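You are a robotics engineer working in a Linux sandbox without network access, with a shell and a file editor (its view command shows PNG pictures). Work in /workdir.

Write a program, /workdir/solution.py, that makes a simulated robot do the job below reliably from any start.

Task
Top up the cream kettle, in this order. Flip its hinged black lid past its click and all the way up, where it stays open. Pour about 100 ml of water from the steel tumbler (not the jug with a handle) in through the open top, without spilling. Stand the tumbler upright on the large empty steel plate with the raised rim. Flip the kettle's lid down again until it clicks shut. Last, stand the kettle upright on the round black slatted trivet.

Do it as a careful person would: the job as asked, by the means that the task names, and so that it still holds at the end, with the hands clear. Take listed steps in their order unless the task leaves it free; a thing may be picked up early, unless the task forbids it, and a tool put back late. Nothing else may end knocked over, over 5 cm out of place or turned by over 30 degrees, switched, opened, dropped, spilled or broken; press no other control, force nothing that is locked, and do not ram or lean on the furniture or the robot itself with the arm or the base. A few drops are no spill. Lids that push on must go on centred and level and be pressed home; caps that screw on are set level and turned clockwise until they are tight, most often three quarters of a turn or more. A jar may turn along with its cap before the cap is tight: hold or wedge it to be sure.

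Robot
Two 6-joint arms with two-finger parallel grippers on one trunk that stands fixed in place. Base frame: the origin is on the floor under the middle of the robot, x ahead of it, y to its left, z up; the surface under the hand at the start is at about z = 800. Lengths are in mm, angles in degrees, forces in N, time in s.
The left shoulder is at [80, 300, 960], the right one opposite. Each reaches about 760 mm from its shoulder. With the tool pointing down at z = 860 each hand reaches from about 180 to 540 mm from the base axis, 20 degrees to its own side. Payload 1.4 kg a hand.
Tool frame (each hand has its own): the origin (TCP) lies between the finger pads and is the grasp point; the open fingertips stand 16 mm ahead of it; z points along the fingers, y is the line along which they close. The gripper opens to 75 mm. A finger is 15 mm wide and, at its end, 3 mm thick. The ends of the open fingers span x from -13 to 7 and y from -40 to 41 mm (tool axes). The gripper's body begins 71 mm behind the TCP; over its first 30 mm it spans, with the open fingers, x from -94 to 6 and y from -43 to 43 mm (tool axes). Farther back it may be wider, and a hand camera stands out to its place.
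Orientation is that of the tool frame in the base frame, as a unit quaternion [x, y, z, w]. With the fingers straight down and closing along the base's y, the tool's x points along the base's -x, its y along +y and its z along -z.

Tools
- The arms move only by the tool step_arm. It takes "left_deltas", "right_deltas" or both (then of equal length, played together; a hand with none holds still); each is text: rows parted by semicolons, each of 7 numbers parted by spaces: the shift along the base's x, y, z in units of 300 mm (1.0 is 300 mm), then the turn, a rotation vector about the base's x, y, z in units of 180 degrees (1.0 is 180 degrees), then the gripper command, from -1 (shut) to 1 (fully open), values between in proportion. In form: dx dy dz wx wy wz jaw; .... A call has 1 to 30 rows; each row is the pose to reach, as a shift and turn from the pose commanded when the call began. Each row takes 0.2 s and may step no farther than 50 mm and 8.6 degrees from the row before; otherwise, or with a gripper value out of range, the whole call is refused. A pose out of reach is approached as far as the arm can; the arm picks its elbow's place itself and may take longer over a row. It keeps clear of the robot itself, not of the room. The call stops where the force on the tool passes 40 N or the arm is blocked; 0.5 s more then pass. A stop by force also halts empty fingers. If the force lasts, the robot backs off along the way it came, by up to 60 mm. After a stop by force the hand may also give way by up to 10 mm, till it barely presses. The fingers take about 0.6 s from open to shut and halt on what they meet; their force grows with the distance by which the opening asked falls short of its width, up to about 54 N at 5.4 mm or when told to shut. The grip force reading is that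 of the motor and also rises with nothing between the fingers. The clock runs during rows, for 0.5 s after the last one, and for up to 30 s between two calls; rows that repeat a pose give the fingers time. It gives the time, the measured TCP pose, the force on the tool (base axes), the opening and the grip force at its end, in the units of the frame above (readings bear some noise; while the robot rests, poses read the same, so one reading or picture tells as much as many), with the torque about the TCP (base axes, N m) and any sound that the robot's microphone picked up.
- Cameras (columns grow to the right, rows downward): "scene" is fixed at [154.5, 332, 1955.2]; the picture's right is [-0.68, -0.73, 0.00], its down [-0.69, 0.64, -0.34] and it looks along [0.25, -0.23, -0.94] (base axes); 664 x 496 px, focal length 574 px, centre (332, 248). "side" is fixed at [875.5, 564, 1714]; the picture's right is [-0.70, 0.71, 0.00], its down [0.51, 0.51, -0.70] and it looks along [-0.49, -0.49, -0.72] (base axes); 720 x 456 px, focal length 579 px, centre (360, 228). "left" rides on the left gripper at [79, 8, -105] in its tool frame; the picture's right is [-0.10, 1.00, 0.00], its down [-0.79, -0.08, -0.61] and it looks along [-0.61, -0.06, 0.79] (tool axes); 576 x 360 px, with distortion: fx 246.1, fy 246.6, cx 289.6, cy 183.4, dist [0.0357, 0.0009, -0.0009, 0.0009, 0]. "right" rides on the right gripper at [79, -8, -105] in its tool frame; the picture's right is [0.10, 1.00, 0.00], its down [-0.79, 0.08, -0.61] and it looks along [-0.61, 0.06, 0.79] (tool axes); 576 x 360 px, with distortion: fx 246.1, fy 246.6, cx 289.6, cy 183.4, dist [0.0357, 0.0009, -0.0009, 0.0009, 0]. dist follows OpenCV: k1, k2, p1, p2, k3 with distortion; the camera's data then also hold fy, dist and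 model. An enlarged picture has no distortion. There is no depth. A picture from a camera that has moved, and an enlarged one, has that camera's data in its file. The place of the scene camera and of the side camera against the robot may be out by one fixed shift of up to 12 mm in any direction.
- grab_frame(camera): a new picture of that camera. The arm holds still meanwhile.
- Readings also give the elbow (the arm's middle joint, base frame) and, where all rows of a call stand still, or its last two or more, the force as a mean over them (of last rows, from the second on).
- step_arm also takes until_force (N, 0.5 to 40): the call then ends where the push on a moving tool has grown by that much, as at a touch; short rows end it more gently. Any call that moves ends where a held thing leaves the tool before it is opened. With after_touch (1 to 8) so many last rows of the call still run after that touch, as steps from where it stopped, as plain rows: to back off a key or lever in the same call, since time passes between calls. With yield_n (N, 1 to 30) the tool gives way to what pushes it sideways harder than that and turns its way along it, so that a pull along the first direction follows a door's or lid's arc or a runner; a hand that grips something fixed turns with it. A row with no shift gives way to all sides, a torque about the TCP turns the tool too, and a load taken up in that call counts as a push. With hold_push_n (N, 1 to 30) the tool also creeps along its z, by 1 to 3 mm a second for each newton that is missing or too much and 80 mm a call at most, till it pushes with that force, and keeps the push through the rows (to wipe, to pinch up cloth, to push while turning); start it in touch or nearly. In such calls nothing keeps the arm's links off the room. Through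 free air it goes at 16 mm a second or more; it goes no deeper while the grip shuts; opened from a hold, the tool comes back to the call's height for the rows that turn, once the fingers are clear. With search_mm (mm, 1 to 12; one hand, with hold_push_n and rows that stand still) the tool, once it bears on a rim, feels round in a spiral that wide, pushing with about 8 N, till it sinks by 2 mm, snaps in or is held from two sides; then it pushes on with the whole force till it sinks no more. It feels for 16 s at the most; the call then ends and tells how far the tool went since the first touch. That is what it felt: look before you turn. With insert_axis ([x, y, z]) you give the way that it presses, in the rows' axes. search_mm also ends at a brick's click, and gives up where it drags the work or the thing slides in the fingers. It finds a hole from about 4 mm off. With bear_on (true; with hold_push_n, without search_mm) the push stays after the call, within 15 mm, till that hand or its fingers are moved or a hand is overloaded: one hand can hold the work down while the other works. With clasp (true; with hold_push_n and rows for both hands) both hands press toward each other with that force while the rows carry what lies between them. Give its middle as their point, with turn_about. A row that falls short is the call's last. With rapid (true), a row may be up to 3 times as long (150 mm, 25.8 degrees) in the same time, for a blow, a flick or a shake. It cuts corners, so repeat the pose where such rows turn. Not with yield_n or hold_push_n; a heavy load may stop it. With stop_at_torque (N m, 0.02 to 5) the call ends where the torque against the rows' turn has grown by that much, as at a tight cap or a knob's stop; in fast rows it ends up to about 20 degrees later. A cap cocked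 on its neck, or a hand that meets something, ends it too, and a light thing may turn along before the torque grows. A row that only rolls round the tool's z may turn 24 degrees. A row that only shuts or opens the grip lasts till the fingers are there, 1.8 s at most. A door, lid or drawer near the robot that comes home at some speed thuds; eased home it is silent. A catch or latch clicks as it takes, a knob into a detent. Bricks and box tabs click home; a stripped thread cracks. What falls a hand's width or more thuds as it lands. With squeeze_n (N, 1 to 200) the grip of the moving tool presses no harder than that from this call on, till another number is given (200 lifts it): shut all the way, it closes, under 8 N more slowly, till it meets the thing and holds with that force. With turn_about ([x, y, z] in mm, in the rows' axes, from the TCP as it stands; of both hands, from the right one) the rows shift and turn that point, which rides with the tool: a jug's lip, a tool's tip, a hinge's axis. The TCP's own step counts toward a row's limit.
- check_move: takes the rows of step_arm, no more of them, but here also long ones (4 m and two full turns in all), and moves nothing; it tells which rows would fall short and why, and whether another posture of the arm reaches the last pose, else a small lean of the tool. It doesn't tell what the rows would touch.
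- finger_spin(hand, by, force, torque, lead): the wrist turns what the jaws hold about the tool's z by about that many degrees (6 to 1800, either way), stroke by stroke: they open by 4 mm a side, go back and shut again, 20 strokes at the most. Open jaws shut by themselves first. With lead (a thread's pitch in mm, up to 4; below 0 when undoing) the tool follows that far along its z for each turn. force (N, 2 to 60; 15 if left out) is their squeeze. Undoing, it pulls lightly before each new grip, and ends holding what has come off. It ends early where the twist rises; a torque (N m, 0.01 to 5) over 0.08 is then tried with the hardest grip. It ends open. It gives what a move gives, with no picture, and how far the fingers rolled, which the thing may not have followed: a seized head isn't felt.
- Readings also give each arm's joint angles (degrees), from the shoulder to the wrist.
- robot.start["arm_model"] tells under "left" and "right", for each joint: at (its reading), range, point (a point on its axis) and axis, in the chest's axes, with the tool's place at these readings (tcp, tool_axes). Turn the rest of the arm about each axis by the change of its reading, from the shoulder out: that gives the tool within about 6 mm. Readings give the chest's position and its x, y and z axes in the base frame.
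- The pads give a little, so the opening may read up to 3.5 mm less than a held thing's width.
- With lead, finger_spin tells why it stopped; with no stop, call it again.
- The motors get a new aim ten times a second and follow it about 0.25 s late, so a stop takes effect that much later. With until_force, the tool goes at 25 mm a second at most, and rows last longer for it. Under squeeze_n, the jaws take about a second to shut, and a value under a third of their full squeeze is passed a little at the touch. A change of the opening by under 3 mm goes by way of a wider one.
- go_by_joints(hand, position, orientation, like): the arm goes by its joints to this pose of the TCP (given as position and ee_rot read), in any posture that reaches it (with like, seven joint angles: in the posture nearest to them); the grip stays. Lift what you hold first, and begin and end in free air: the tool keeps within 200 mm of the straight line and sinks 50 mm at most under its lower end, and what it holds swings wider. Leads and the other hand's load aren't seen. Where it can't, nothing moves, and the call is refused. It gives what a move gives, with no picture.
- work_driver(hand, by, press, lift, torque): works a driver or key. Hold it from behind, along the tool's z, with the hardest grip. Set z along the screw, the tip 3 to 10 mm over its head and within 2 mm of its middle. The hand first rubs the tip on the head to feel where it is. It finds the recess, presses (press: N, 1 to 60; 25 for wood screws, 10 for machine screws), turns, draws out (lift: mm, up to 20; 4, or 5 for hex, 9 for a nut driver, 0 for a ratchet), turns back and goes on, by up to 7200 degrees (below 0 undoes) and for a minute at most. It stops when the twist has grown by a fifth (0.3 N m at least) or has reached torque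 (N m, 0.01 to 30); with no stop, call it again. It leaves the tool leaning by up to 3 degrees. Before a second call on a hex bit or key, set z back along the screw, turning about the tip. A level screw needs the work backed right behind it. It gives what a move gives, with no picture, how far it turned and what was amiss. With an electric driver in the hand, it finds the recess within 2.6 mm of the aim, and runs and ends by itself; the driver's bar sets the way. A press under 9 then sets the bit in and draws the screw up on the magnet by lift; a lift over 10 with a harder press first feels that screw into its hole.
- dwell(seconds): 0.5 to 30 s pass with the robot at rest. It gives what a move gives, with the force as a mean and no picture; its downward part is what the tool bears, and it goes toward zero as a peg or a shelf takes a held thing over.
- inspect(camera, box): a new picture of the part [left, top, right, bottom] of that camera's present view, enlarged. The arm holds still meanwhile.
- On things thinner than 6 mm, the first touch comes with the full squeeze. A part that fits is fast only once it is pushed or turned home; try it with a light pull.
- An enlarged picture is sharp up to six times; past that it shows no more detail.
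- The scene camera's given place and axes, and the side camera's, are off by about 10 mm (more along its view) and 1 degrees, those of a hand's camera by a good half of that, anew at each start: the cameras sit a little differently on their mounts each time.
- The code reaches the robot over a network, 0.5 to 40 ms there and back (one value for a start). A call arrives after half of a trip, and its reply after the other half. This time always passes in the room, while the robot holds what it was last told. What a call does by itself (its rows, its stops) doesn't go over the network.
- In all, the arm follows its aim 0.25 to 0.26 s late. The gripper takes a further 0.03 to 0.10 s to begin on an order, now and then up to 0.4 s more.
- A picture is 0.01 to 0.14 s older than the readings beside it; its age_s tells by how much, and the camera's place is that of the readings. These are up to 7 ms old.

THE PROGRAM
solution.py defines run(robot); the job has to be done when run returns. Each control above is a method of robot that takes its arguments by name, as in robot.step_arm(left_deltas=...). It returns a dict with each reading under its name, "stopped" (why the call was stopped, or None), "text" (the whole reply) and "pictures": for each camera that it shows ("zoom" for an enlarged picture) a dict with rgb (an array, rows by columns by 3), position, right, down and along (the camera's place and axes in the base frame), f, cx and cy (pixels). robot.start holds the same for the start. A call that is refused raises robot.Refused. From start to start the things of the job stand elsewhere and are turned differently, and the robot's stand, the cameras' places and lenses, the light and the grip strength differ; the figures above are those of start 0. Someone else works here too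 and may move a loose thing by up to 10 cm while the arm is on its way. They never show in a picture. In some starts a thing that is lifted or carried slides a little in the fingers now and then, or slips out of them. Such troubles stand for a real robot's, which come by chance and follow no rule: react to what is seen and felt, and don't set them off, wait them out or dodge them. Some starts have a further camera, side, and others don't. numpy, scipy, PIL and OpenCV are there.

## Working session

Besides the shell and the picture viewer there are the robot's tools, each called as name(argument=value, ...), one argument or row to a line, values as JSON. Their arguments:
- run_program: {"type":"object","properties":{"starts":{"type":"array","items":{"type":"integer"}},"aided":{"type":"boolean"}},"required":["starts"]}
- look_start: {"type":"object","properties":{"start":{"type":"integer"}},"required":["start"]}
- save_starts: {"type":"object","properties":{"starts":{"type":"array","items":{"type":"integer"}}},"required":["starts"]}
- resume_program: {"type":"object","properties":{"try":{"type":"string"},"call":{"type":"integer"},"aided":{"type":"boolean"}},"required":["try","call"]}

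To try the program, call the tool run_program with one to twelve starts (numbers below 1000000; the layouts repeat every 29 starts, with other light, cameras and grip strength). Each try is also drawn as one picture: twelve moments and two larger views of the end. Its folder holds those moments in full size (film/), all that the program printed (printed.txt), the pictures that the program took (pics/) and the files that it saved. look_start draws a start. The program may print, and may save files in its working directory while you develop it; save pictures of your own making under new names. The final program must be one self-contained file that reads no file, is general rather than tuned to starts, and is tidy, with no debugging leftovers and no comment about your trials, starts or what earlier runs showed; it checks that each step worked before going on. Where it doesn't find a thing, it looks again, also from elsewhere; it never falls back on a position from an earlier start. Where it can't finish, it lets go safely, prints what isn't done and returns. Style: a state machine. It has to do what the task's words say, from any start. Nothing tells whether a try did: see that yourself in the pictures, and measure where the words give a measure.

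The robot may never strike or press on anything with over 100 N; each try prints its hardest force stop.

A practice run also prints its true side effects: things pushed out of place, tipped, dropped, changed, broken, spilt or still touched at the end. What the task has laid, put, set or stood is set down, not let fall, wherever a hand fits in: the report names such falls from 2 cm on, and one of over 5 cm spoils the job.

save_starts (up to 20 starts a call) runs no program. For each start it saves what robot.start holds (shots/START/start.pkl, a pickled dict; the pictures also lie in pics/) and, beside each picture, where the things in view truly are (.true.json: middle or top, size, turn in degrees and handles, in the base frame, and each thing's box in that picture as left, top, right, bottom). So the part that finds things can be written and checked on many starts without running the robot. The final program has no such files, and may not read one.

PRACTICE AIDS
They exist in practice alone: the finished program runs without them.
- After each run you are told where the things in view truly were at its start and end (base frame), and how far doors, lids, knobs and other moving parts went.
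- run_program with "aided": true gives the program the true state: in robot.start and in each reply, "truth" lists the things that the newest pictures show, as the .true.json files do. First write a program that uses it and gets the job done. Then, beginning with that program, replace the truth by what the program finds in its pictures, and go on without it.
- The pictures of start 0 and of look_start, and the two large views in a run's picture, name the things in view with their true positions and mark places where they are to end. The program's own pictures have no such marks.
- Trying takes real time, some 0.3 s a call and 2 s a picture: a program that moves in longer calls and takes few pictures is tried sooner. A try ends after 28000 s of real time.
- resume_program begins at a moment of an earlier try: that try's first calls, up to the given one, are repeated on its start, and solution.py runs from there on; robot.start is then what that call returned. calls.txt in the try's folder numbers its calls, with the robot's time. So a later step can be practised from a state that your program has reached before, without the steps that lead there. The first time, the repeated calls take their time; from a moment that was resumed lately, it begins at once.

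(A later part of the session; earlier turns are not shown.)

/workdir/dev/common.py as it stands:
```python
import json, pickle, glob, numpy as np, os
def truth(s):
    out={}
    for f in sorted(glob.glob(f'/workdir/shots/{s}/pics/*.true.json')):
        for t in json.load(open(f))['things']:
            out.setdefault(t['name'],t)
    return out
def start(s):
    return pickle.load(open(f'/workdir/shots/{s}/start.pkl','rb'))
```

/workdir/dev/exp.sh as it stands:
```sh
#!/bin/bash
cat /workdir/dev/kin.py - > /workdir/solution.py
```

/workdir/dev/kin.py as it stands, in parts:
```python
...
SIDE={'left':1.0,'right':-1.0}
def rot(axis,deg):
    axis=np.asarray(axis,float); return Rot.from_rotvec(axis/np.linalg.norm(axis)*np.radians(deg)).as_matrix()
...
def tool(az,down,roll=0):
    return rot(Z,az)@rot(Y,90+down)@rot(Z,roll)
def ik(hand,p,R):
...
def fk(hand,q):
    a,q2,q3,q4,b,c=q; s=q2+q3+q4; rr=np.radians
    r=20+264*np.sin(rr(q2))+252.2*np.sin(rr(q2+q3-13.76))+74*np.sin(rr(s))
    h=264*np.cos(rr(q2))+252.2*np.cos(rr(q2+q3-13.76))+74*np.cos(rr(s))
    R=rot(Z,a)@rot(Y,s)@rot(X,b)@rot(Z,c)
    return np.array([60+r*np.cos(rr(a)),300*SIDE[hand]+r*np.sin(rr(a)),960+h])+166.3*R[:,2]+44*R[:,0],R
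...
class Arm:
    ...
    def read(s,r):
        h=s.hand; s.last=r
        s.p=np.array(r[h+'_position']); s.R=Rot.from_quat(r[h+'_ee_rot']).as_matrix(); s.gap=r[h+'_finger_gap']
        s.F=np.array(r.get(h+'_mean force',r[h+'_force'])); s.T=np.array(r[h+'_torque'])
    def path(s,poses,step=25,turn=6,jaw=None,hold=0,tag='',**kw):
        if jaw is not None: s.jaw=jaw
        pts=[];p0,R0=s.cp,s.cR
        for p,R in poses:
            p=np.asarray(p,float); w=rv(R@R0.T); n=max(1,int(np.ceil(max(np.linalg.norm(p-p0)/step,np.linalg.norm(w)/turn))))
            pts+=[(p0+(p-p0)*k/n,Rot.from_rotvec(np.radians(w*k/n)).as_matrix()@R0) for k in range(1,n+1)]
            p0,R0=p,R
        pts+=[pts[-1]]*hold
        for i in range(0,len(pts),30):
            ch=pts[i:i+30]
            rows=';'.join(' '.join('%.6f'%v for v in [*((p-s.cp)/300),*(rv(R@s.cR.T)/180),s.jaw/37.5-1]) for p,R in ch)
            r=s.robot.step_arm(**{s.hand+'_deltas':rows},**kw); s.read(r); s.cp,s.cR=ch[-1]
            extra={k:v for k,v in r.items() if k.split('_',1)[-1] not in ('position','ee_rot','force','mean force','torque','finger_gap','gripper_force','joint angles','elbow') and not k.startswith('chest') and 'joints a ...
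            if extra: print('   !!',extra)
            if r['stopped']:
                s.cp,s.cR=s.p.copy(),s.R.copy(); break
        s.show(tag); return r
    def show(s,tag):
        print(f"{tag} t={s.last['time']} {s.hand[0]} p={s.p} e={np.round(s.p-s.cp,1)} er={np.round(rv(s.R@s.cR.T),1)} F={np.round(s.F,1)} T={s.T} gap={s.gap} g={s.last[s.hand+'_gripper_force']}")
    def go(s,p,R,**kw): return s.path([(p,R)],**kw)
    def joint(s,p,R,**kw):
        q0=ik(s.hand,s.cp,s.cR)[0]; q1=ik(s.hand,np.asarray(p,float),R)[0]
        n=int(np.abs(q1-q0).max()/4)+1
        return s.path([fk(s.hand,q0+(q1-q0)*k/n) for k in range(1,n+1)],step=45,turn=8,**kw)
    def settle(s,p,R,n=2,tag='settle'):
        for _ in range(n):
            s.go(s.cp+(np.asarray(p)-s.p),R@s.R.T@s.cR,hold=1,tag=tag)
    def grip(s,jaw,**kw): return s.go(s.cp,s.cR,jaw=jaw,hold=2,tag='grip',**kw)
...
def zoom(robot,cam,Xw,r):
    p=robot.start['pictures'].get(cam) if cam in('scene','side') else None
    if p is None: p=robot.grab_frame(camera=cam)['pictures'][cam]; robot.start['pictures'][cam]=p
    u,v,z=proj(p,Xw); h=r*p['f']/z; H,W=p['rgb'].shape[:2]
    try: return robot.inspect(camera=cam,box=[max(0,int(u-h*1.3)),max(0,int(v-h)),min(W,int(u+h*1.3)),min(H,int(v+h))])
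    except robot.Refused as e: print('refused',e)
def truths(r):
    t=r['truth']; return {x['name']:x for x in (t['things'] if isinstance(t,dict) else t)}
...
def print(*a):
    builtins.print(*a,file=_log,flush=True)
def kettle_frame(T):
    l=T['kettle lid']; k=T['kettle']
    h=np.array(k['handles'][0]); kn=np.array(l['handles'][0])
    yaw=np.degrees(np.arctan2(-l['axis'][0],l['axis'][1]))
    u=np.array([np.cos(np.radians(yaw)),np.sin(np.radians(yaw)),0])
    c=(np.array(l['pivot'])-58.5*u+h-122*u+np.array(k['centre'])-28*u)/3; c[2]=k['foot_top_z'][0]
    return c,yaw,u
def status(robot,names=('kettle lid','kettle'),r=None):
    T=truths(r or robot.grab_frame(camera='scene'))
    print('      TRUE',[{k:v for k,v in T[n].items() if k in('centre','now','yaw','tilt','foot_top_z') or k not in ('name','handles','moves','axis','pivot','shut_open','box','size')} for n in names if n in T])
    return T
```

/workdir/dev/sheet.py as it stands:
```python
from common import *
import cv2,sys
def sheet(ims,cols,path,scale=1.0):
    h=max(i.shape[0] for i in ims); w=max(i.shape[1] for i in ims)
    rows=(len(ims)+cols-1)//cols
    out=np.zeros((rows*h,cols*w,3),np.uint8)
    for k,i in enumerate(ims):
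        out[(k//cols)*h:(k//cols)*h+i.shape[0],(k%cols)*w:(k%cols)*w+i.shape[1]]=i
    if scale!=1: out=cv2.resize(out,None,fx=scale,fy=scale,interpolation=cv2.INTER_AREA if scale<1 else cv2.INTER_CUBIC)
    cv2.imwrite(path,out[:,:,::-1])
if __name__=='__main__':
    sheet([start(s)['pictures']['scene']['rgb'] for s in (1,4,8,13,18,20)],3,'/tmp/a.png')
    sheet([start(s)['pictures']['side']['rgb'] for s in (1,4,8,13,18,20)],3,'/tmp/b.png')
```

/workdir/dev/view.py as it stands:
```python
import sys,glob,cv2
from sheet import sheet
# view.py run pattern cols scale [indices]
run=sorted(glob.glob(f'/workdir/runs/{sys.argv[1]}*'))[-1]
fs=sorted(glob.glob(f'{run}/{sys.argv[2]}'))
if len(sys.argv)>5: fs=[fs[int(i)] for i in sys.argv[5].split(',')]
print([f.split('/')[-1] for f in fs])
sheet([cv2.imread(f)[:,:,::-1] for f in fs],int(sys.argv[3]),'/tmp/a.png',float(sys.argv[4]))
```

```bash
cd /workdir/dev; cat ../runs/006*/log.txt | grep -v '^ t=\|^up\|^settle' | cut -c1-170; python3 - <<'EOF'
from sheet import *
ims=[cv2.imread(f)[:,:,::-1] for s in (5,14) for f in sorted(glob.glob(f'/workdir/runs/006_start{s}/pics/*zoom*.png'))]
sheet(ims,3,'/tmp/a.png',0.8)
EOF
```

```text
TRIAL 90 15 8 935 [ 50.  37.  97. -25.  38.  12.] [ 54.  29. 107. -25.  42.  14.]
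grip t=12.0 r p=[515.5  83.6 951. ] e=[ 3.2  5.8 36.7] er=[ 3.5 -4.2 -0.6] F=[-5.1 -3.2  5.2] T=[-0.1   0.   -0.04] gap=0.0 g=37.4
dz15 t=13.8 r p=[515.7  83.2 951.6] e=[ 3.4  5.4 22.3] er=[ 2.9 -3.5 -0.6] F=[-3.  -1.5  1.4] T=[ 0.06 -0.17 -0.07] gap=0.0 g=37.4
      TRUE [{'centre': [580.0, 140.0, 901.0], 'yaw': 84.0, 'tilt': 41, 'foot_top_z': [746.0, 1057.0]}]
dz30 t=15.5 r p=[513.   81.8 951.3] e=[0.7 4.  7. ] er=[ 1.  -1.7 -0. ] F=[-2.  -0.9 -0.6] T=[ 0.07 -0.09 -0.04] gap=0.0 g=37.6
      TRUE [{'centre': [579.0, 140.0, 902.0], 'yaw': 83.0, 'tilt': 41, 'foot_top_z': [747.0, 1056.0]}]
dz50 t=17.4 r p=[509.7  77.  951.6] e=[ -2.6  -0.8 -12.7] er=[-1.2  0.6  0.2] F=[-0.4 -0.1 -3.1] T=[-0.03 -0.05 -0.02] gap=0.0 g=37.6
      TRUE [{'centre': [579.0, 140.0, 902.0], 'yaw': 83.0, 'tilt': 41, 'foot_top_z': [747.0, 1056.0]}]
dz80 t=19.5 r p=[511.5  77.4 982.4] e=[ -0.8  -0.4 -11.9] er=[-1.2  0.6  0.2] F=[ 0.7  1.1 -2.9] T=[-0.01 -0.08 -0.04] gap=0.0 g=37.7
      TRUE [{'centre': [579.0, 140.0, 902.0], 'yaw': 83.0, 'tilt': 41, 'foot_top_z': [747.0, 1056.0]}]
      TRUE [{'centre': [579.0, 140.0, 902.0], 'yaw': 83.0, 'tilt': 41, 'foot_top_z': [747.0, 1056.0]}]
dz60 t=27.0 r p=[511.8  78.1 980.6] e=[-0.5  0.3  6.3] er=[-0.1 -0.3  0.3] F=[0.4 1.2 2. ] T=[-0.07  0.06  0.  ] gap=0.0 g=38.0
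      TRUE [{'centre': [579.0, 140.0, 902.0], 'yaw': 83.0, 'tilt': 41, 'foot_top_z': [747.0, 1056.0]}]
dz30 t=29.1 r p=[511.9  78.4 952.6] e=[-0.4  0.6  8.3] er=[ 0.1 -0.5  0.2] F=[-0.1  0.6  2.5] T=[-0.07  0.07 -0.04] gap=0.0 g=37.9
      TRUE [{'centre': [579.0, 140.0, 902.0], 'yaw': 83.0, 'tilt': 41, 'foot_top_z': [747.0, 1056.0]}]
dz0 t=31.2 r p=[516.7  82.2 949.1] e=[ 4.4  4.4 34.8] er=[ 2.9 -3.4 -0.5] F=[-3.7 -1.7  6. ] T=[-0.01  0.01  0.03] gap=0.0 g=37.9
      TRUE [{'centre': [583.0, 141.0, 901.0], 'yaw': 84.0, 'tilt': 41, 'foot_top_z': [746.0, 1057.0]}]
grip t=32.5 r p=[515.5  85.1 941.4] e=[ 3.2  7.3 27.1] er=[ 2.9 -2.9 -0.3] F=[-2.9 -1.1  4.7] T=[-0.05  0.03  0.  ] gap=50.3 g=0.1
      TRUE [{'centre': [582.0, 141.0, 901.0], 'yaw': 86.0, 'tilt': 41, 'foot_top_z': [746.0, 1057.0]}]
TRIAL 90 15 25 935 [54. 82. 14. 27. 61. 29.] [59. 79. 14. 35. 65. 35.]
   !! {'right hand out of reach, approached as far as the arm can': 'row 1 (row 1: the arm is stretched; short by 21.0 mm and 0.0 degrees)'}
   !! {'right hand out of reach, approached as far as the arm can': 'row 3 (row 3: the arm is stretched; short by 9.0 mm and 0.0 degrees)'}
   !! {'right hand out of reach, approached as far as the arm can': 'row 1 (row 1: the arm is stretched; short by 22.0 mm and 0.0 degrees)'}
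grip t=43.0 r p=[521.9 166.6 948.7] e=[-213.2 -158.2   41. ] er=[ 1.9 -2.2  0.5] F=[-4.2 -3.4  1.9] T=[ 0.05 -0.08 -0.02] gap=0.0 g=26.0
dz15 t=44.7 r p=[520.6 163.8 935.7] e=[-214.5 -161.    13. ] er=[-0.2 -0.8  0.7] F=[ 2.2  2.  -3. ] T=[-0.07  0.01 -0.06] gap=0.0 g=25.7
      TRUE [{'centre': [581.0, 141.0, 902.0], 'yaw': 84.0, 'tilt': 41, 'foot_top_z': [747.0, 1056.0]}]
   !! {'right hand out of reach, approached as far as the arm can': 'row 1 (row 1: the arm is stretched; short by 6.0 mm and 0.0 degrees)'}
dz30 t=45.5 r p=[520.3 163.3 932.8] e=[-214.8 -161.5   -4.9] er=[-0.6 -0.6  0.6] F=[ 2.1  1.8 -3.5] T=[-0.1   0.   -0.03] gap=0.0 g=25.9
      TRUE [{'centre': [581.0, 141.0, 902.0], 'yaw': 84.0, 'tilt': 41, 'foot_top_z': [747.0, 1056.0]}]
   !! {'right hand out of reach, approached as far as the arm can': 'row 3 (row 3: the arm is stretched; short by 5.0 mm and 0.0 degrees)'}
dz50 t=46.6 r p=[520.4 163.  959.5] e=[-214.7 -161.8    1.8] er=[ 1.  -1.6  0.9] F=[ 1.1  1.3 -0.7] T=[-0.02 -0.06 -0.06] gap=0.0 g=26.2
      TRUE [{'centre': [581.0, 141.0, 902.0], 'yaw': 84.0, 'tilt': 41, 'foot_top_z': [747.0, 1056.0]}]
   !! {'right hand out of reach, approached as far as the arm can': 'row 3 (row 3: the arm is stretched; short by 7.0 mm and 0.0 degrees)'}
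dz80 t=47.7 r p=[520.2 161.7 983.8] e=[-214.9 -163.1   -3.9] er=[ 2.4 -2.8  0.9] F=[-3.8 -3.2  2.1] T=[ 0.12 -0.1  -0.03] gap=0.0 g=25.9
      TRUE [{'centre': [581.0, 141.0, 902.0], 'yaw': 84.0, 'tilt': 41, 'foot_top_z': [747.0, 1056.0]}]
      TRUE [{'centre': [581.0, 141.0, 902.0], 'yaw': 84.0, 'tilt': 41, 'foot_top_z': [747.0, 1056.0]}]
dz60 t=55.2 r p=[519.6 161.2 942.7] e=[-215.5 -163.6  -25. ] er=[ 0.2 -1.1  0.9] F=[ 5.2  9.6 -0.9] T=[-0.13  0.03 -0.02] gap=0.0 g=25.8
      TRUE [{'centre': [581.0, 141.0, 902.0], 'yaw': 84.0, 'tilt': 41, 'foot_top_z': [747.0, 1056.0]}]
dz30 t=57.4 r p=[519.8 164.3 941.8] e=[-215.3 -160.5    4.1] er=[ 3.2 -3.   1.1] F=[-0.9  1.2  2.6] T=[ 0.01 -0.03 -0.05] gap=0.0 g=25.8
      TRUE [{'centre': [581.0, 141.0, 902.0], 'yaw': 84.0, 'tilt': 41, 'foot_top_z': [747.0, 1056.0]}]
dz0 t=59.5 r p=[520.2 162.9 904.2] e=[-214.9 -161.9   -3.5] er=[ 2.1 -2.3  1.1] F=[0.3 1.9 1.8] T=[-0.06  0.02 -0.07] gap=0.0 g=26.0
      TRUE [{'centre': [581.0, 141.0, 902.0], 'yaw': 84.0, 'tilt': 41, 'foot_top_z': [747.0, 1056.0]}]
grip t=61.0 r p=[519.5 166.9 905. ] e=[-215.6 -157.9   -2.7] er=[ 2.8 -2.6  1.8] F=[-1.7 -1.6  1.2] T=[ 0.07 -0.01  0.  ] gap=50.3 g=0.1
      TRUE [{'centre': [552.0, 68.0, 898.0], 'yaw': 87.0, 'tilt': 0, 'foot_top_z': [800.0, 996.0]}]
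TRIAL 90 15 8 935 [  8.  15. 123.  -3. -69. -43.] [ -0.  14. 117.  24. -73. -64.]
grip t=10.4 r p=[ 427.6 -103.7  929.7] e=[ 5.1 -4.4  1.3] er=[-0.8 -0.5 -1.3] F=[-0.9 -0.9  1.2] T=[-0.08  0.11 -0.05] gap=22.8 g=57.4
dz15 t=12.1 r p=[ 426.7 -104.   931.5] e=[  4.2  -4.7 -11.9] er=[-1.1  0.9 -1.3] F=[ 2.1  0.7 -4.7] T=[ 0.37  0.09 -0.02] gap=22.8 g=57.2
      TRUE [{'centre': [507.0, -119.0, 898.0], 'yaw': 166.0, 'tilt': 1, 'foot_top_z': [799.0, 998.0]}]
dz30 t=13.9 r p=[ 419.6 -105.2  934.9] e=[ -2.9  -5.9 -23.5] er=[-2.1  2.7 -1.3] F=[ 1.3  0.5 -8.2] T=[ 0.36 -0.12  0.1 ] gap=22.8 g=57.4
      TRUE [{'centre': [499.0, -120.0, 899.0], 'yaw': 166.0, 'tilt': 1, 'foot_top_z': [799.0, 999.0]}]
dz50 t=15.8 r p=[ 414.5 -106.4  945.6] e=[ -8.   -7.1 -32.8] er=[-2.7  5.6 -1.4] F=[ 0.8 -0.  -9.6] T=[0.32 0.02 0.27] gap=22.8 g=57.1
      TRUE [{'centre': [492.0, -121.0, 905.0], 'yaw': 166.0, 'tilt': 4, 'foot_top_z': [798.0, 1011.0]}]
dz80 t=17.9 r p=[ 407.5 -107.6  962.4] e=[-15.   -8.3 -46. ] er=[-3.9 10.9 -2.4] F=[  0.5  -0.1 -11. ] T=[0.32 0.35 0.14] gap=22.8 g=57.2
      TRUE [{'centre': [480.0, -125.0, 913.0], 'yaw': 165.0, 'tilt': 9, 'foot_top_z': [795.0, 1032.0]}]
      TRUE [{'centre': [480.0, -125.0, 913.0], 'yaw': 165.0, 'tilt': 10, 'foot_top_z': [795.0, 1032.0]}]
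dz60 t=25.4 r p=[ 409.  -106.9  958.9] e=[-13.5  -7.6 -29.5] er=[-3.5  9.7 -2.6] F=[ 1.3 -2.1 -3.2] T=[-0.05  0.38 -0.18] gap=22.8 g=56.7
      TRUE [{'centre': [482.0, -124.0, 912.0], 'yaw': 165.0, 'tilt': 8, 'foot_top_z': [796.0, 1028.0]}]
dz30 t=27.5 r p=[ 414.9 -105.6  943.2] e=[ -7.6  -6.3 -15.2] er=[-2.6  5.2 -2.1] F=[-1.7 -1.5 -0.2] T=[-0.09  0.12 -0.25] gap=22.8 g=57.1
      TRUE [{'centre': [492.0, -121.0, 904.0], 'yaw': 166.0, 'tilt': 3, 'foot_top_z': [798.0, 1009.0]}]
dz0 t=29.6 r p=[ 419.7 -102.2  931.8] e=[-2.8 -2.9  3.4] er=[-0.6  1.9 -1.1] F=[-1.9 -2.9  5.4] T=[-0.23  0.24 -0.28] gap=22.8 g=57.3
      TRUE [{'centre': [499.0, -117.0, 898.0], 'yaw': 166.0, 'tilt': 0, 'foot_top_z': [800.0, 996.0]}]
grip t=30.9 r p=[ 424.  -101.   930.7] e=[ 1.5 -1.7  2.3] er=[-0.1  0.3 -0.7] F=[ 0.7 -1.2  2.5] T=[-0.05  0.1  -0.05] gap=49.9 g=0.1
      TRUE [{'centre': [499.0, -117.0, 898.0], 'yaw': 166.0, 'tilt': 0, 'foot_top_z': [800.0, 996.0]}]
TRIAL 90 15 25 935 [ 15.  12. 134. -27. -58. -25.] [  4.   3. 135.  -7. -67. -39.]
grip t=39.0 r p=[411.9 -71.7 925. ] e=[ 0.5 -5.9 -5.8] er=[-0.9  1.9 -1.8] F=[-3.5 -2.2  0.8] T=[ 0.13  0.17 -0.14] gap=22.8 g=56.8
dz15 t=40.7 r p=[411.1 -72.6 925.9] e=[ -0.3  -6.8 -19.9] er=[-1.7  3.1 -2. ] F=[ 2.3 -0.4 -8. ] T=[ 0.48 -0.13  0.  ] gap=22.8 g=57.4
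      TRUE [{'centre': [486.0, -103.0, 898.0], 'yaw': 157.0, 'tilt': 0, 'foot_top_z': [800.0, 996.0]}]
dz30 t=42.4 r p=[405.9 -73.1 931.8] e=[ -5.5  -7.3 -29. ] er=[-2.5  4.8 -1.9] F=[ 1.2 -0.2 -8.9] T=[ 0.36 -0.09  0.12] gap=22.8 g=56.5
      TRUE [{'centre': [480.0, -104.0, 901.0], 'yaw': 157.0, 'tilt': 2, 'foot_top_z': [799.0, 1003.0]}]
dz50 t=44.4 r p=[399.8 -74.8 941.8] e=[-11.6  -9.  -39. ] er=[-3.2  7.8 -1.9] F=[ 0.5 -0.4 -9.6] T=[0.36 0.02 0.15] gap=22.8 g=57.1
      TRUE [{'centre': [471.0, -106.0, 906.0], 'yaw': 157.0, 'tilt': 5, 'foot_top_z': [797.0, 1015.0]}]
dz80 t=46.5 r p=[391.7 -75.9 957.1] e=[-19.7 -10.1 -53.7] er=[-4.1 12.8 -2.3] F=[ -0.6  -0.3 -11.8] T=[0.37 0.32 0.11] gap=22.8 g=56.6
      TRUE [{'centre': [459.0, -108.0, 914.0], 'yaw': 156.0, 'tilt': 10, 'foot_top_z': [794.0, 1034.0]}]
      TRUE [{'centre': [459.0, -108.0, 914.0], 'yaw': 156.0, 'tilt': 11, 'foot_top_z': [793.0, 1035.0]}]
dz60 t=53.9 r p=[392.  -75.4 953.9] e=[-19.4  -9.6 -36.9] er=[-3.4 11.7 -2.4] F=[-0.2 -2.2 -2.4] T=[-0.04  0.5  -0.17] gap=22.8 g=57.3
      TRUE [{'centre': [460.0, -108.0, 912.0], 'yaw': 156.0, 'tilt': 9, 'foot_top_z': [794.0, 1030.0]}]
dz30 t=56.0 r p=[401.9 -72.5 939.1] e=[ -9.5  -6.7 -21.7] er=[-2.4  7.1 -2.1] F=[-1.4 -1.3 -0.1] T=[-0.04  0.2  -0.22] gap=22.8 g=57.5
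      TRUE [{'centre': [473.0, -103.0, 905.0], 'yaw': 157.0, 'tilt': 4, 'foot_top_z': [797.0, 1012.0]}]
dz0 t=58.1 r p=[407.6 -70.2 925.7] e=[-3.8 -4.4 -5.1] er=[-1.3  3.1 -1.3] F=[-2.4 -1.8  3.7] T=[-0.38  0.18 -0.33] gap=22.8 g=56.5
      TRUE [{'centre': [482.0, -100.0, 898.0], 'yaw': 158.0, 'tilt': 0, 'foot_top_z': [800.0, 996.0]}]
grip t=59.5 r p=[408.4 -68.4 926.9] e=[-3.  -2.6 -3.9] er=[-0.5  2.3 -0.5] F=[-2.  -1.3  2.1] T=[-0.02  0.13 -0.15] gap=49.7 g=0.0
      TRUE [{'centre': [482.0, -99.0, 898.0], 'yaw': 157.0, 'tilt': 0, 'foot_top_z': [800.0, 996.0]}]
```

View /tmp/a.png

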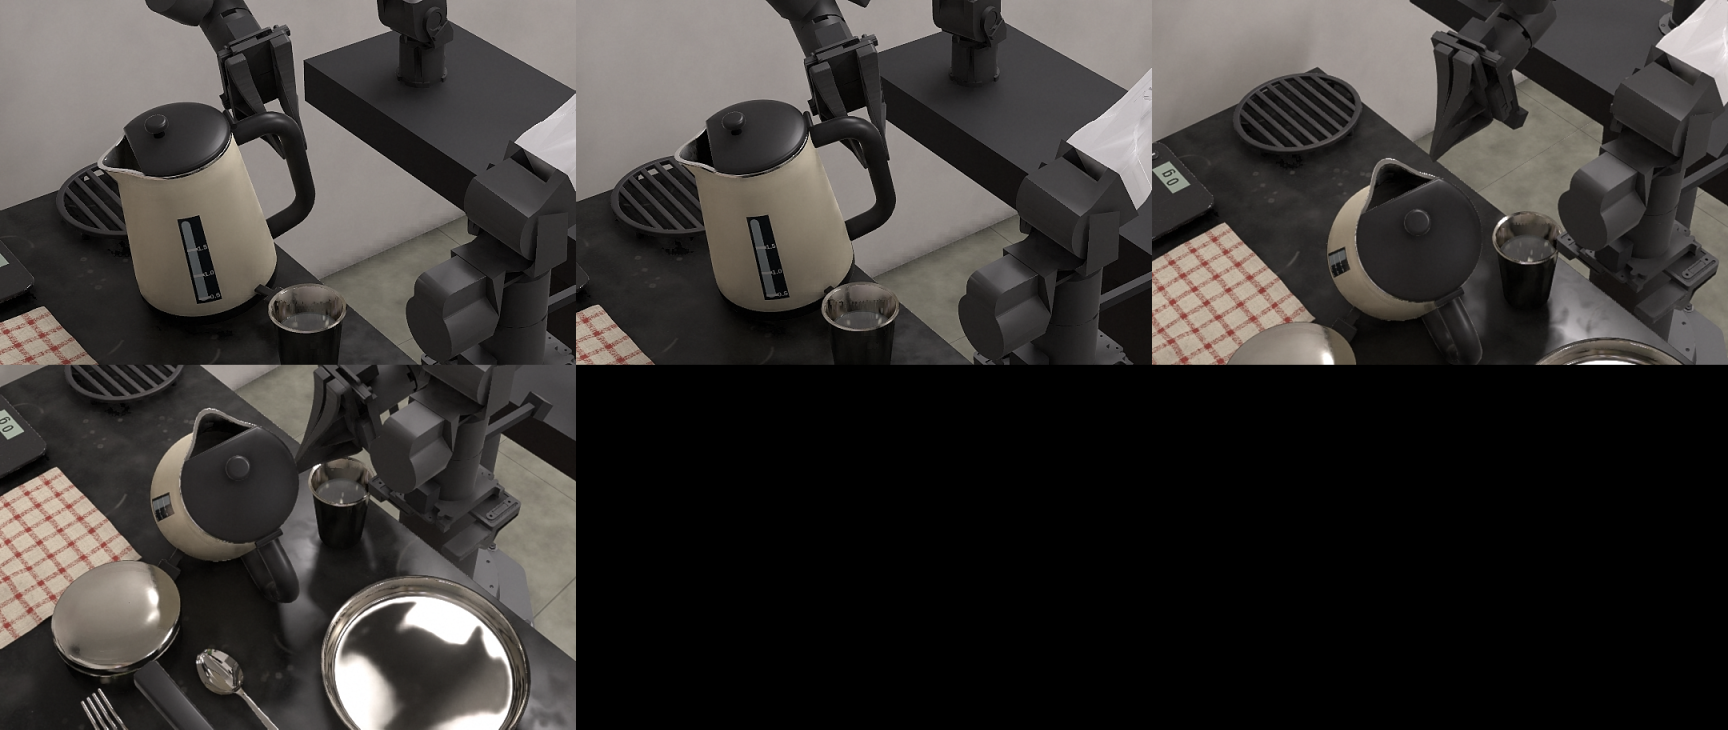

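```bash
cd /workdir/dev; python3 - <<'EOF'
s=open('kin.py').read()
s=s.replace("        s.show(tag); return r\n","""        if tag: s.show(tag)
        import json
        open('joints.jsonl','a').write(json.dumps([s.hand,tag,list(ik(s.hand,s.cp,s.cR)[0]),list(ik(s.hand,s.p,s.R)[0]),r[s.hand+'_joint angles'],list(s.F),list(s.T)])+'\\n')
        return r
""").replace("tag='settle'","tag=''")
open('kin.py','w').write(s)
EOF
./exp.sh <<'EOF'
def run(robot):
    L=Arm(robot,'left'); A=Arm(robot,'right')
    T=truths(robot.start)
    A.go(A.cp+[0,0,90],A.cR)
    L.go(L.cp+[0,0,90],L.cR)
    rng=np.random.default_rng(0)
    for H in (L,A):
        H.joint([400,300*SIDE[H.hand],1100],tool(0,30))
        q0=ik(H.hand,H.cp,H.cR)[0]
        for i in range(30):
            H.go(*fk(H.hand,q0+rng.uniform(-1,1,6)*(8 if i<15 else 1.2)),hold=1)
    t=np.array(T['steel tumbler']['centre']); t[2]=800
    for dn,h,depth in ((30,45,0),(30,40,12)):
        R=tool(-15,dn); P=t+Z*h+R[:,2]*depth; pre=P-tool(-15,0)[:,2]*75
        L.joint(pre+Z*120,R,jaw=75); L.go(pre,R); L.settle(pre,R,2)
        robot.grab_frame(camera='left')
        L.go(L.cp+P-pre,L.cR,step=6); L.settle(P,R,1,tag='at')
        robot.grab_frame(camera='left'); status(robot,['steel tumbler'],r=zoom(robot,'side',P,120))
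        status(robot,['steel tumbler'],r=L.grip(0,squeeze_n=30))
        robot.grab_frame(camera='left')
        p0,R0=L.cp.copy(),L.cR.copy()
        status(robot,['steel tumbler'],r=L.go(p0+Z*100,R0,step=8,tag='lift'))
        zoom(robot,'side',P+Z*100,120); zoom(robot,'scene',P+Z*100,120)
        status(robot,['steel tumbler'],r=L.go(p0+Z*100,rot(tool(-15,0)[:,2],25)@R0,turn=3,tag='tilt'))
        robot.grab_frame(camera='left'); zoom(robot,'scene',P+Z*100,120)
        L.go(p0+Z*100,R0,turn=3); L.go(p0,R0,step=8,tag='down'); L.grip(75); L.go(L.cp+pre-P,L.cR,step=6)
        T=status(robot,['steel tumbler']); t=np.array(T['steel tumbler']['centre']); t[2]=800
    L.go(L.cp+Z*120,L.cR); L.joint([400,300,1100],tool(0,30))
    for phi,dn,depth,z in [(10,20,5,935),(10,20,25,935),(45,20,8,935)]:
        c,yaw,u=kettle_frame(T)
        bar=c+125*u; bar[2]=z
        R=tool(yaw+180+phi,dn); P=bar+R[:,2]*depth; pre=bar-R[:,2]*45
        print('TRIAL',phi,dn,depth,z,ik('right',P,R)[0].round(),ik('right',pre,R)[0].round())
        A.joint(pre+Z*20,R,jaw=50); A.go(pre,R)
        A.go(P,R,step=10); A.settle(P,R,1)
        robot.grab_frame(camera='right')
        A.grip(0,squeeze_n=200)
        p0=A.cp.copy()
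        for dz in (40,80,120):
            status(robot,['kettle'],r=A.go(p0+Z*dz,A.cR,step=6,hold=3,tag=f'dz{dz}'))
        zoom(robot,'side',bar,200)
        status(robot,['kettle'],r=robot.dwell(seconds=10))
        for dz in (90,0):
            status(robot,['kettle'],r=A.go(p0+Z*dz,A.cR,step=6,hold=3,tag=f'dz{dz}'))
        A.grip(50); T=status(robot,['kettle'])
        A.go(pre,R)
EOF
```

```text
(no output)
```

run_program(
  starts=[3],
  aided=true,
)

```text
start 3: the program ran to its end; ended at 250 s after 158 calls; force stops 0; side effects: none; picture: runs/007_start3/film.png
truly, at the start (base frame, mm): kettle lid middle [540.0, 58.0, 999.0], turned to -0.0 degrees (shut 0.0, open 82.0); steel tumbler middle [507.0, 206.0, 848.0], turned -96.0 degrees; kettle middle [512.0, 54.0, 898.0], turned -172.0 degrees; rimmed steel plate middle [504.0, 445.0, 811.0], turned -1.0 degrees; trivet middle [527.0, -187.0, 809.0], turned 3.0 degrees; kettle switch middle [474.0, 146.0, 822.0], turned to -0.0 degrees (shut 0.0, open 14.0); kitchen scale tare button middle [679.0, -270.0, 819.0], slid to -0.0 (shut 0.0, open 2.0); spoon middle [682.0, 345.0, 809.0], turned -88.0 degrees; school tiffin box lid middle [735.0, 175.0, 852.0], turned -90.0 degrees; school tiffin box middle [735.0, 175.0, 828.0], turned -90.0 degrees; kitchen scale middle [765.0, -215.0, 809.0], turned -90.0 degrees; noodle saucepan middle [749.0, 432.0, 846.0], turned -87.0 degrees; fork middle [798.0, 315.0, 811.0], turned -90.0 degrees
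truly, at the end (base frame, mm): kettle lid middle [533.0, 74.0, 999.0], turned to -0.0 degrees (shut 0.0, open 82.0); steel tumbler middle [519.0, 202.0, 848.0], turned -73.0 degrees; kettle middle [506.0, 69.0, 898.0], turned -168.0 degrees; rimmed steel plate middle [504.0, 445.0, 811.0], turned -1.0 degrees; trivet middle [527.0, -187.0, 809.0], turned 3.0 degrees; kettle switch middle [462.0, 158.0, 822.0], turned to 0.0 degrees (shut 0.0, open 14.0); school tiffin box lid middle [735.0, 175.0, 852.0], turned -90.0 degrees; checked dish cloth middle [764.0, -7.0, 802.0], its own corners [[660.0, 95.0, 804.0], [662.0, -111.0, 801.0], [869.0, -107.0, 801.0], [865.0, 95.0, 801.0]], 100% lying open; school tiffin box middle [735.0, 175.0, 828.0], turned -90.0 degrees; spoon middle [682.0, 345.0, 809.0], turned -88.0 degrees; kitchen scale tare button middle [679.0, -270.0, 819.0], slid to -0.0 (shut 0.0, open 2.0)
truly, parts that move: kettle lid turns from 0 (shut) to 82 (open) degrees: -0 at the start, -0 to -0 on the way, -0 at the end; kettle switch turns from 0 (shut) to 14 (open) degrees: -0 at the start, -0 to -0 on the way, 0 at the end; kitchen scale tare button slides from 0 (shut) to 2 (open) mm: -0 at the start, -0 to -0 on the way, -0 at the end; left grocery cupboard door turns from 0 (shut) to 108 (open) degrees: 0 at the start, 0 to 0 on the way, 0 at the end; blender speed dial turns from 0 (shut) to 120 (open) degrees: 0 at the start, 0 to 0 on the way, 0 at the end
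```

```bash
cd /workdir/dev; cat ../runs/007*/log.txt | cut -c1-150; python3 view.py 007 'pics/0*.png' 5 0.55 5,6,7,8,9,10,11,12,15,16,17,18,23,26,29
```

```text
at t=94.0 l p=[507.2 204.7 845.4] e=[-0.8 -1.7  3. ] er=[-0.2 -0.4 -0.9] F=[-4.   0.9  1.2] T=[-0.01 -0.12 -0.09] gap=75.0 g=0.0
      TRUE [{'centre': [510.0, 205.0, 848.0], 'yaw': -88.0, 'tilt': 0, 'foot_top_z': [800.0, 897.0]}]
grip t=95.4 l p=[507.2 205.5 844.8] e=[-0.8 -0.9  2.4] er=[-0.1 -0.5 -0.4] F=[-2.1  1.   1. ] T=[-0.02 -0.09 -0.07] gap=69.3 g=30.7
      TRUE [{'centre': [513.0, 205.0, 849.0], 'yaw': -83.0, 'tilt': 2, 'foot_top_z': [799.0, 898.0]}]
lift t=99.1 l p=[496.4 209.1 917.7] e=[-11.6   2.7 -24.7] er=[ 1.1  4.2 -0.1] F=[ 1.2  0.9 -4.9] T=[0.01 0.03 0.05] gap=68.2 g=30.4
      TRUE [{'centre': [504.0, 208.0, 919.0], 'yaw': -80.0, 'tilt': 6, 'foot_top_z': [867.0, 971.0]}]
tilt t=101.6 l p=[499.6 208.6 929.9] e=[ -8.4   2.2 -12.5] er=[ 0.5  3.3 -0.2] F=[0.2 0.9 1. ] T=[-0.04  0.14 -0.01] gap=68.2 g=30.1
      TRUE [{'centre': [508.0, 207.0, 930.0], 'yaw': -79.0, 'tilt': 23, 'foot_top_z': [868.0, 993.0]}]
down t=107.2 l p=[507.3 206.6 845. ] e=[-0.7  0.2  2.6] er=[ 0.5  0.2 -0.1] F=[-0.2  0.2  2.8] T=[ 0.09  0.1  -0.03] gap=68.2 g=30.3
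grip t=109.3 l p=[507.1 206.1 845.2] e=[-0.9 -0.3  2.8] er=[ 0.5  0.2 -0.3] F=[-0.2 -0.3 -0.3] T=[ 0.02 -0.03  0.03] gap=75.0 g=0.2
      TRUE [{'centre': [513.0, 203.0, 848.0], 'yaw': -80.0, 'tilt': 0, 'foot_top_z': [800.0, 896.0]}]
at t=122.5 l p=[523.9 199.9 836.2] e=[ 0.5 -1.1  6.2] er=[-0.4 -1.  -0.4] F=[-3.4  1.2  1.6] T=[ 0.01 -0.14 -0.03] gap=75.0 g=0.0
      TRUE [{'centre': [518.0, 202.0, 848.0], 'yaw': -73.0, 'tilt': 1, 'foot_top_z': [800.0, 897.0]}]
grip t=123.9 l p=[524.6 200.4 836.3] e=[ 1.2 -0.6  6.3] er=[-0.4 -1.1 -0.3] F=[-4.6  0.6  3. ] T=[ 0.03 -0.07  0.04] gap=71.5 g=25.9
      TRUE [{'centre': [519.0, 203.0, 849.0], 'yaw': -72.0, 'tilt': 1, 'foot_top_z': [799.0, 898.0]}]
lift t=127.1 l p=[511.  204.  905.3] e=[-12.4   3.  -24.7] er=[0.9 4.1 0.1] F=[-1.2 -0.3 -6.1] T=[-0.02 -0.14 -0.03] gap=71.5 g=26.4
      TRUE [{'centre': [506.0, 206.0, 915.0], 'yaw': -71.0, 'tilt': 6, 'foot_top_z': [862.0, 968.0]}]
tilt t=129.5 l p=[515.2 202.7 918.5] e=[ -8.2   1.7 -11.5] er=[ 0.3  3.3 -0.1] F=[-0.3 -0.6  0.6] T=[-0.03  0.06  0.  ] gap=71.5 g=25.9
      TRUE [{'centre': [510.0, 202.0, 927.0], 'yaw': -70.0, 'tilt': 24, 'foot_top_z': [863.0, 992.0]}]
down t=135.1 l p=[525.7 199.6 836.5] e=[ 2.3 -1.4  6.5] er=[ 0.3 -0.7 -0.3] F=[-2.7  0.1  4.2] T=[0.05 0.07 0.  ] gap=71.5 g=25.9
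grip t=136.7 l p=[525.7 199.3 836.9] e=[ 2.3 -1.7  6.9] er=[ 0.4 -0.7 -0.2] F=[-0.2  0.2 -0.1] T=[-0.06 -0.05  0.02] gap=75.0 g=0.1
      TRUE [{'centre': [519.0, 202.0, 848.0], 'yaw': -73.0, 'tilt': 0, 'foot_top_z': [800.0, 896.0]}]
TRIAL 10 20 5 935 [ 53.  18. 122. -26.  32.  13.] [ 57.   9. 129. -23.  36.  15.]
grip t=152.5 r p=[421.2  45.5 936.6] e=[-1.6  1.2  2.8] er=[ 1.9  0.3 -0.6] F=[-2.3 -2.8  0.8] T=[0.44 0.19 0.07] gap=22.9 g=51.7
dz40 t=155.1 r p=[417.3  43.8 947.2] e=[ -5.5  -0.5 -26.6] er=[-0.5  3.1 -0.1] F=[ 1.7  1.  -7.8] T=[ 0.51 -0.06 -0.07] gap=22.9 g=51.9
      TRUE [{'centre': [507.0, 55.0, 905.0], 'yaw': -170.0, 'tilt': 5, 'foot_top_z': [797.0, 1012.0]}]
dz80 t=157.6 r p=[410.4  37.4 963. ] e=[-12.4  -6.9 -50.8] er=[-4.7  6.6  0.8] F=[ 0.5  0.4 -9.9] T=[ 0.36  0.12 -0.08] gap=22.9 g=52.1
      TRUE [{'centre': [496.0, 48.0, 913.0], 'yaw': -170.0, 'tilt': 10, 'foot_top_z': [794.0, 1032.0]}]
dz120 t=160.2 r p=[405.4  33.4 982.1] e=[-17.4 -10.9 -71.7] er=[-7.9  9.6  1.7] F=[  0.8   0.5 -11.2] T=[ 0.18  0.39 -0.07] gap=22.9 g=52.5
      TRUE [{'centre': [485.0, 41.0, 922.0], 'yaw': -170.0, 'tilt': 17, 'foot_top_z': [789.0, 1056.0]}]
      TRUE [{'centre': [485.0, 41.0, 923.0], 'yaw': -170.0, 'tilt': 18, 'foot_top_z': [789.0, 1058.0]}]
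dz90 t=172.9 r p=[409.7  36.9 980. ] e=[-13.1  -7.4 -43.8] er=[-5.6  6.9  1.3] F=[ 1.6  3.4 -1.7] T=[0.09 0.39 0.02] gap=22.9 g=52.3
      TRUE [{'centre': [489.0, 44.0, 922.0], 'yaw': -170.0, 'tilt': 16, 'foot_top_z': [790.0, 1053.0]}]
dz0 t=177.1 r p=[423.5  46.9 943.3] e=[0.7 2.6 9.5] er=[ 2.1 -0.3 -0.6] F=[-2.3 -1.   2.3] T=[ 0.32 -0.19 -0.03] gap=22.9 g=52.3
      TRUE [{'centre': [512.0, 59.0, 903.0], 'yaw': -171.0, 'tilt': 3, 'foot_top_z': [798.0, 1008.0]}]
   !! {'right hand out of reach, approached as far as the arm can': "row 1 (row 1: the arm can't take that pose from this posture; short by 0.0 mm and
grip t=178.9 r p=[423.1  47.  943.4] e=[0.3 2.7 9.6] er=[ 3.1 -0.1 -1.3] F=[0.8 1.7 0.5] T=[ 0.01  0.04 -0.02] gap=49.9 g=0.1
      TRUE [{'centre': [509.0, 57.0, 898.0], 'yaw': -172.0, 'tilt': 0, 'foot_top_z': [800.0, 996.0]}]
TRIAL 10 20 25 935 [ 52.  22. 118. -27.  31.  13.] [ 58.   9. 129. -22.  37.  16.]
grip t=186.1 r p=[438.4  55.5 930.9] e=[-0.8  2.1  4.6] er=[ 5.5  0.  -1.5] F=[-2.1 -2.4 -0.1] T=[ 0.46  0.16 -0.01] gap=21.1 g=52.1
dz40 t=188.6 r p=[433.6  51.7 937.3] e=[ -5.6  -1.7 -29. ] er=[ 2.3  3.4 -1.3] F=[ 1.4  1.2 -7.5] T=[ 0.52 -0.01 -0.11] gap=21.1 g=51.5
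      TRUE [{'centre': [505.0, 63.0, 904.0], 'yaw': -167.0, 'tilt': 5, 'foot_top_z': [799.0, 1009.0]}]
dz80 t=191.2 r p=[425.9  46.1 951.4] e=[-13.3  -7.3 -54.9] er=[-2.   6.9 -0.4] F=[  1.3   0.6 -10.1] T=[ 0.38  0.1  -0.03] gap=21.1 g=52.0
      TRUE [{'centre': [495.0, 56.0, 911.0], 'yaw': -166.0, 'tilt': 10, 'foot_top_z': [794.0, 1029.0]}]
dz120 t=193.7 r p=[418.4  39.5 965.1] e=[-20.8 -13.9 -81.2] er=[-6.4 10.5  0.4] F=[  0.6  -0.  -12.3] T=[ 0.16  0.42 -0.1 ] gap=20.9 g=52.0
      TRUE [{'centre': [484.0, 47.0, 919.0], 'yaw': -166.0, 'tilt': 15, 'foot_top_z': [790.0, 1049.0]}]
      TRUE [{'centre': [484.0, 47.0, 920.0], 'yaw': -166.0, 'tilt': 16, 'foot_top_z': [790.0, 1049.0]}]
dz90 t=206.4 r p=[420.3  41.2 959.4] e=[-18.9 -12.2 -56.9] er=[-4.8  8.7  0.4] F=[ 2.3  3.9 -4.1] T=[-0.03  0.5   0.01] gap=20.9 g=51.8
      TRUE [{'centre': [487.0, 51.0, 917.0], 'yaw': -165.0, 'tilt': 13, 'foot_top_z': [792.0, 1041.0]}]
dz0 t=210.6 r p=[436.1  56.3 930.1] e=[-3.1  2.9  3.8] er=[ 4.2  1.1 -0.9] F=[-2.6 -2.8  3.1] T=[0.26 0.43 0.13] gap=20.9 g=52.0
      TRUE [{'centre': [508.0, 69.0, 901.0], 'yaw': -166.0, 'tilt': 3, 'foot_top_z': [796.0, 1006.0]}]
grip t=212.4 r p=[436.   55.2 929.5] e=[-3.2  1.8  3.2] er=[ 4.6  1.5 -1.3] F=[0.1 0.6 1. ] T=[ 0.01  0.06 -0.04] gap=49.9 g=0.1
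      TRUE [{'centre': [511.0, 64.0, 898.0], 'yaw': -168.0, 'tilt': 0, 'foot_top_z': [800.0, 996.0]}]
TRIAL 45 20 8 935 [ 39.  17. 125. -31. -17.  -6.] [ 37.   6. 134. -28. -19.  -7.]
grip t=222.0 r p=[419.1  53.  934. ] e=[-3.3  0.1  1.6] er=[ 3.2  3.3 -1. ] F=[-1.9 -2.1  0.6] T=[0.4  0.22 0.03] gap=23.1 g=52.1
dz40 t=224.5 r p=[413.8  44.6 937.1] e=[ -8.6  -8.3 -35.3] er=[-0.5  7.3 -2.2] F=[ 1.5  0.8 -7.3] T=[ 0.38  0.23 -0.01] gap=23.1 g=52.4
      TRUE [{'centre': [503.0, 67.0, 902.0], 'yaw': -163.0, 'tilt': 4, 'foot_top_z': [796.0, 1008.0]}]
dz80 t=227.1 r p=[406.3  38.4 950.6] e=[-16.1 -14.5 -61.8] er=[-3.9 11.4 -2.4] F=[  1.3   0.6 -10.2] T=[ 0.23  0.31 -0.02] gap=23.1 g=52.0
      TRUE [{'centre': [492.0, 60.0, 907.0], 'yaw': -163.0, 'tilt': 6, 'foot_top_z': [796.0, 1018.0]}]
dz120 t=229.6 r p=[402.   36.7 975.3] e=[-20.4 -16.2 -77.1] er=[-6.  13.9 -2.3] F=[  0.3   0.  -11.4] T=[0.14 0.35 0.01] gap=23.1 g=51.9
      TRUE [{'centre': [481.0, 51.0, 920.0], 'yaw': -163.0, 'tilt': 15, 'foot_top_z': [790.0, 1050.0]}]
      TRUE [{'centre': [480.0, 51.0, 921.0], 'yaw': -163.0, 'tilt': 16, 'foot_top_z': [790.0, 1052.0]}]
dz90 t=242.5 r p=[407.4  44.8 978.8] e=[-15.   -8.1 -43.6] er=[-2.4 10.2 -1.4] F=[ 3.1  2.5 -2.2] T=[ 0.15  0.37 -0.01] gap=23.1 g=51.8
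      TRUE [{'centre': [482.0, 55.0, 924.0], 'yaw': -163.0, 'tilt': 19, 'foot_top_z': [788.0, 1059.0]}]
dz0 t=246.7 r p=[419.8  53.5 939.6] e=[-2.6  0.6  7.2] er=[ 3.2  2.7 -1.2] F=[-3.4 -3.   4.4] T=[ 0.25  0.17 -0.08] gap=22.9 g=51.8
      TRUE [{'centre': [505.0, 76.0, 906.0], 'yaw': -161.0, 'tilt': 7, 'foot_top_z': [798.0, 1013.0]}]
grip t=249.0 r p=[419.7  51.5 938.2] e=[-2.7 -1.4  5.8] er=[ 4.   4.5 -2.4] F=[ 0.2 -0.4 -0.3] T=[ 0.01  0.02 -0.04] gap=49.9 g=0.0
      TRUE [{'centre': [506.0, 69.0, 898.0], 'yaw': -168.0, 'tilt': 0, 'foot_top_z': [800.0, 996.0]}]Traceback (most recent call last):
  File "/workdir/dev/view.py", line 6, in <module>
    if len(sys.argv)>5: fs=[fs[int(i)] for i in sys.argv[5].split(',')]
                            ~~^^^^^^^^
IndexError: list index out of range
```

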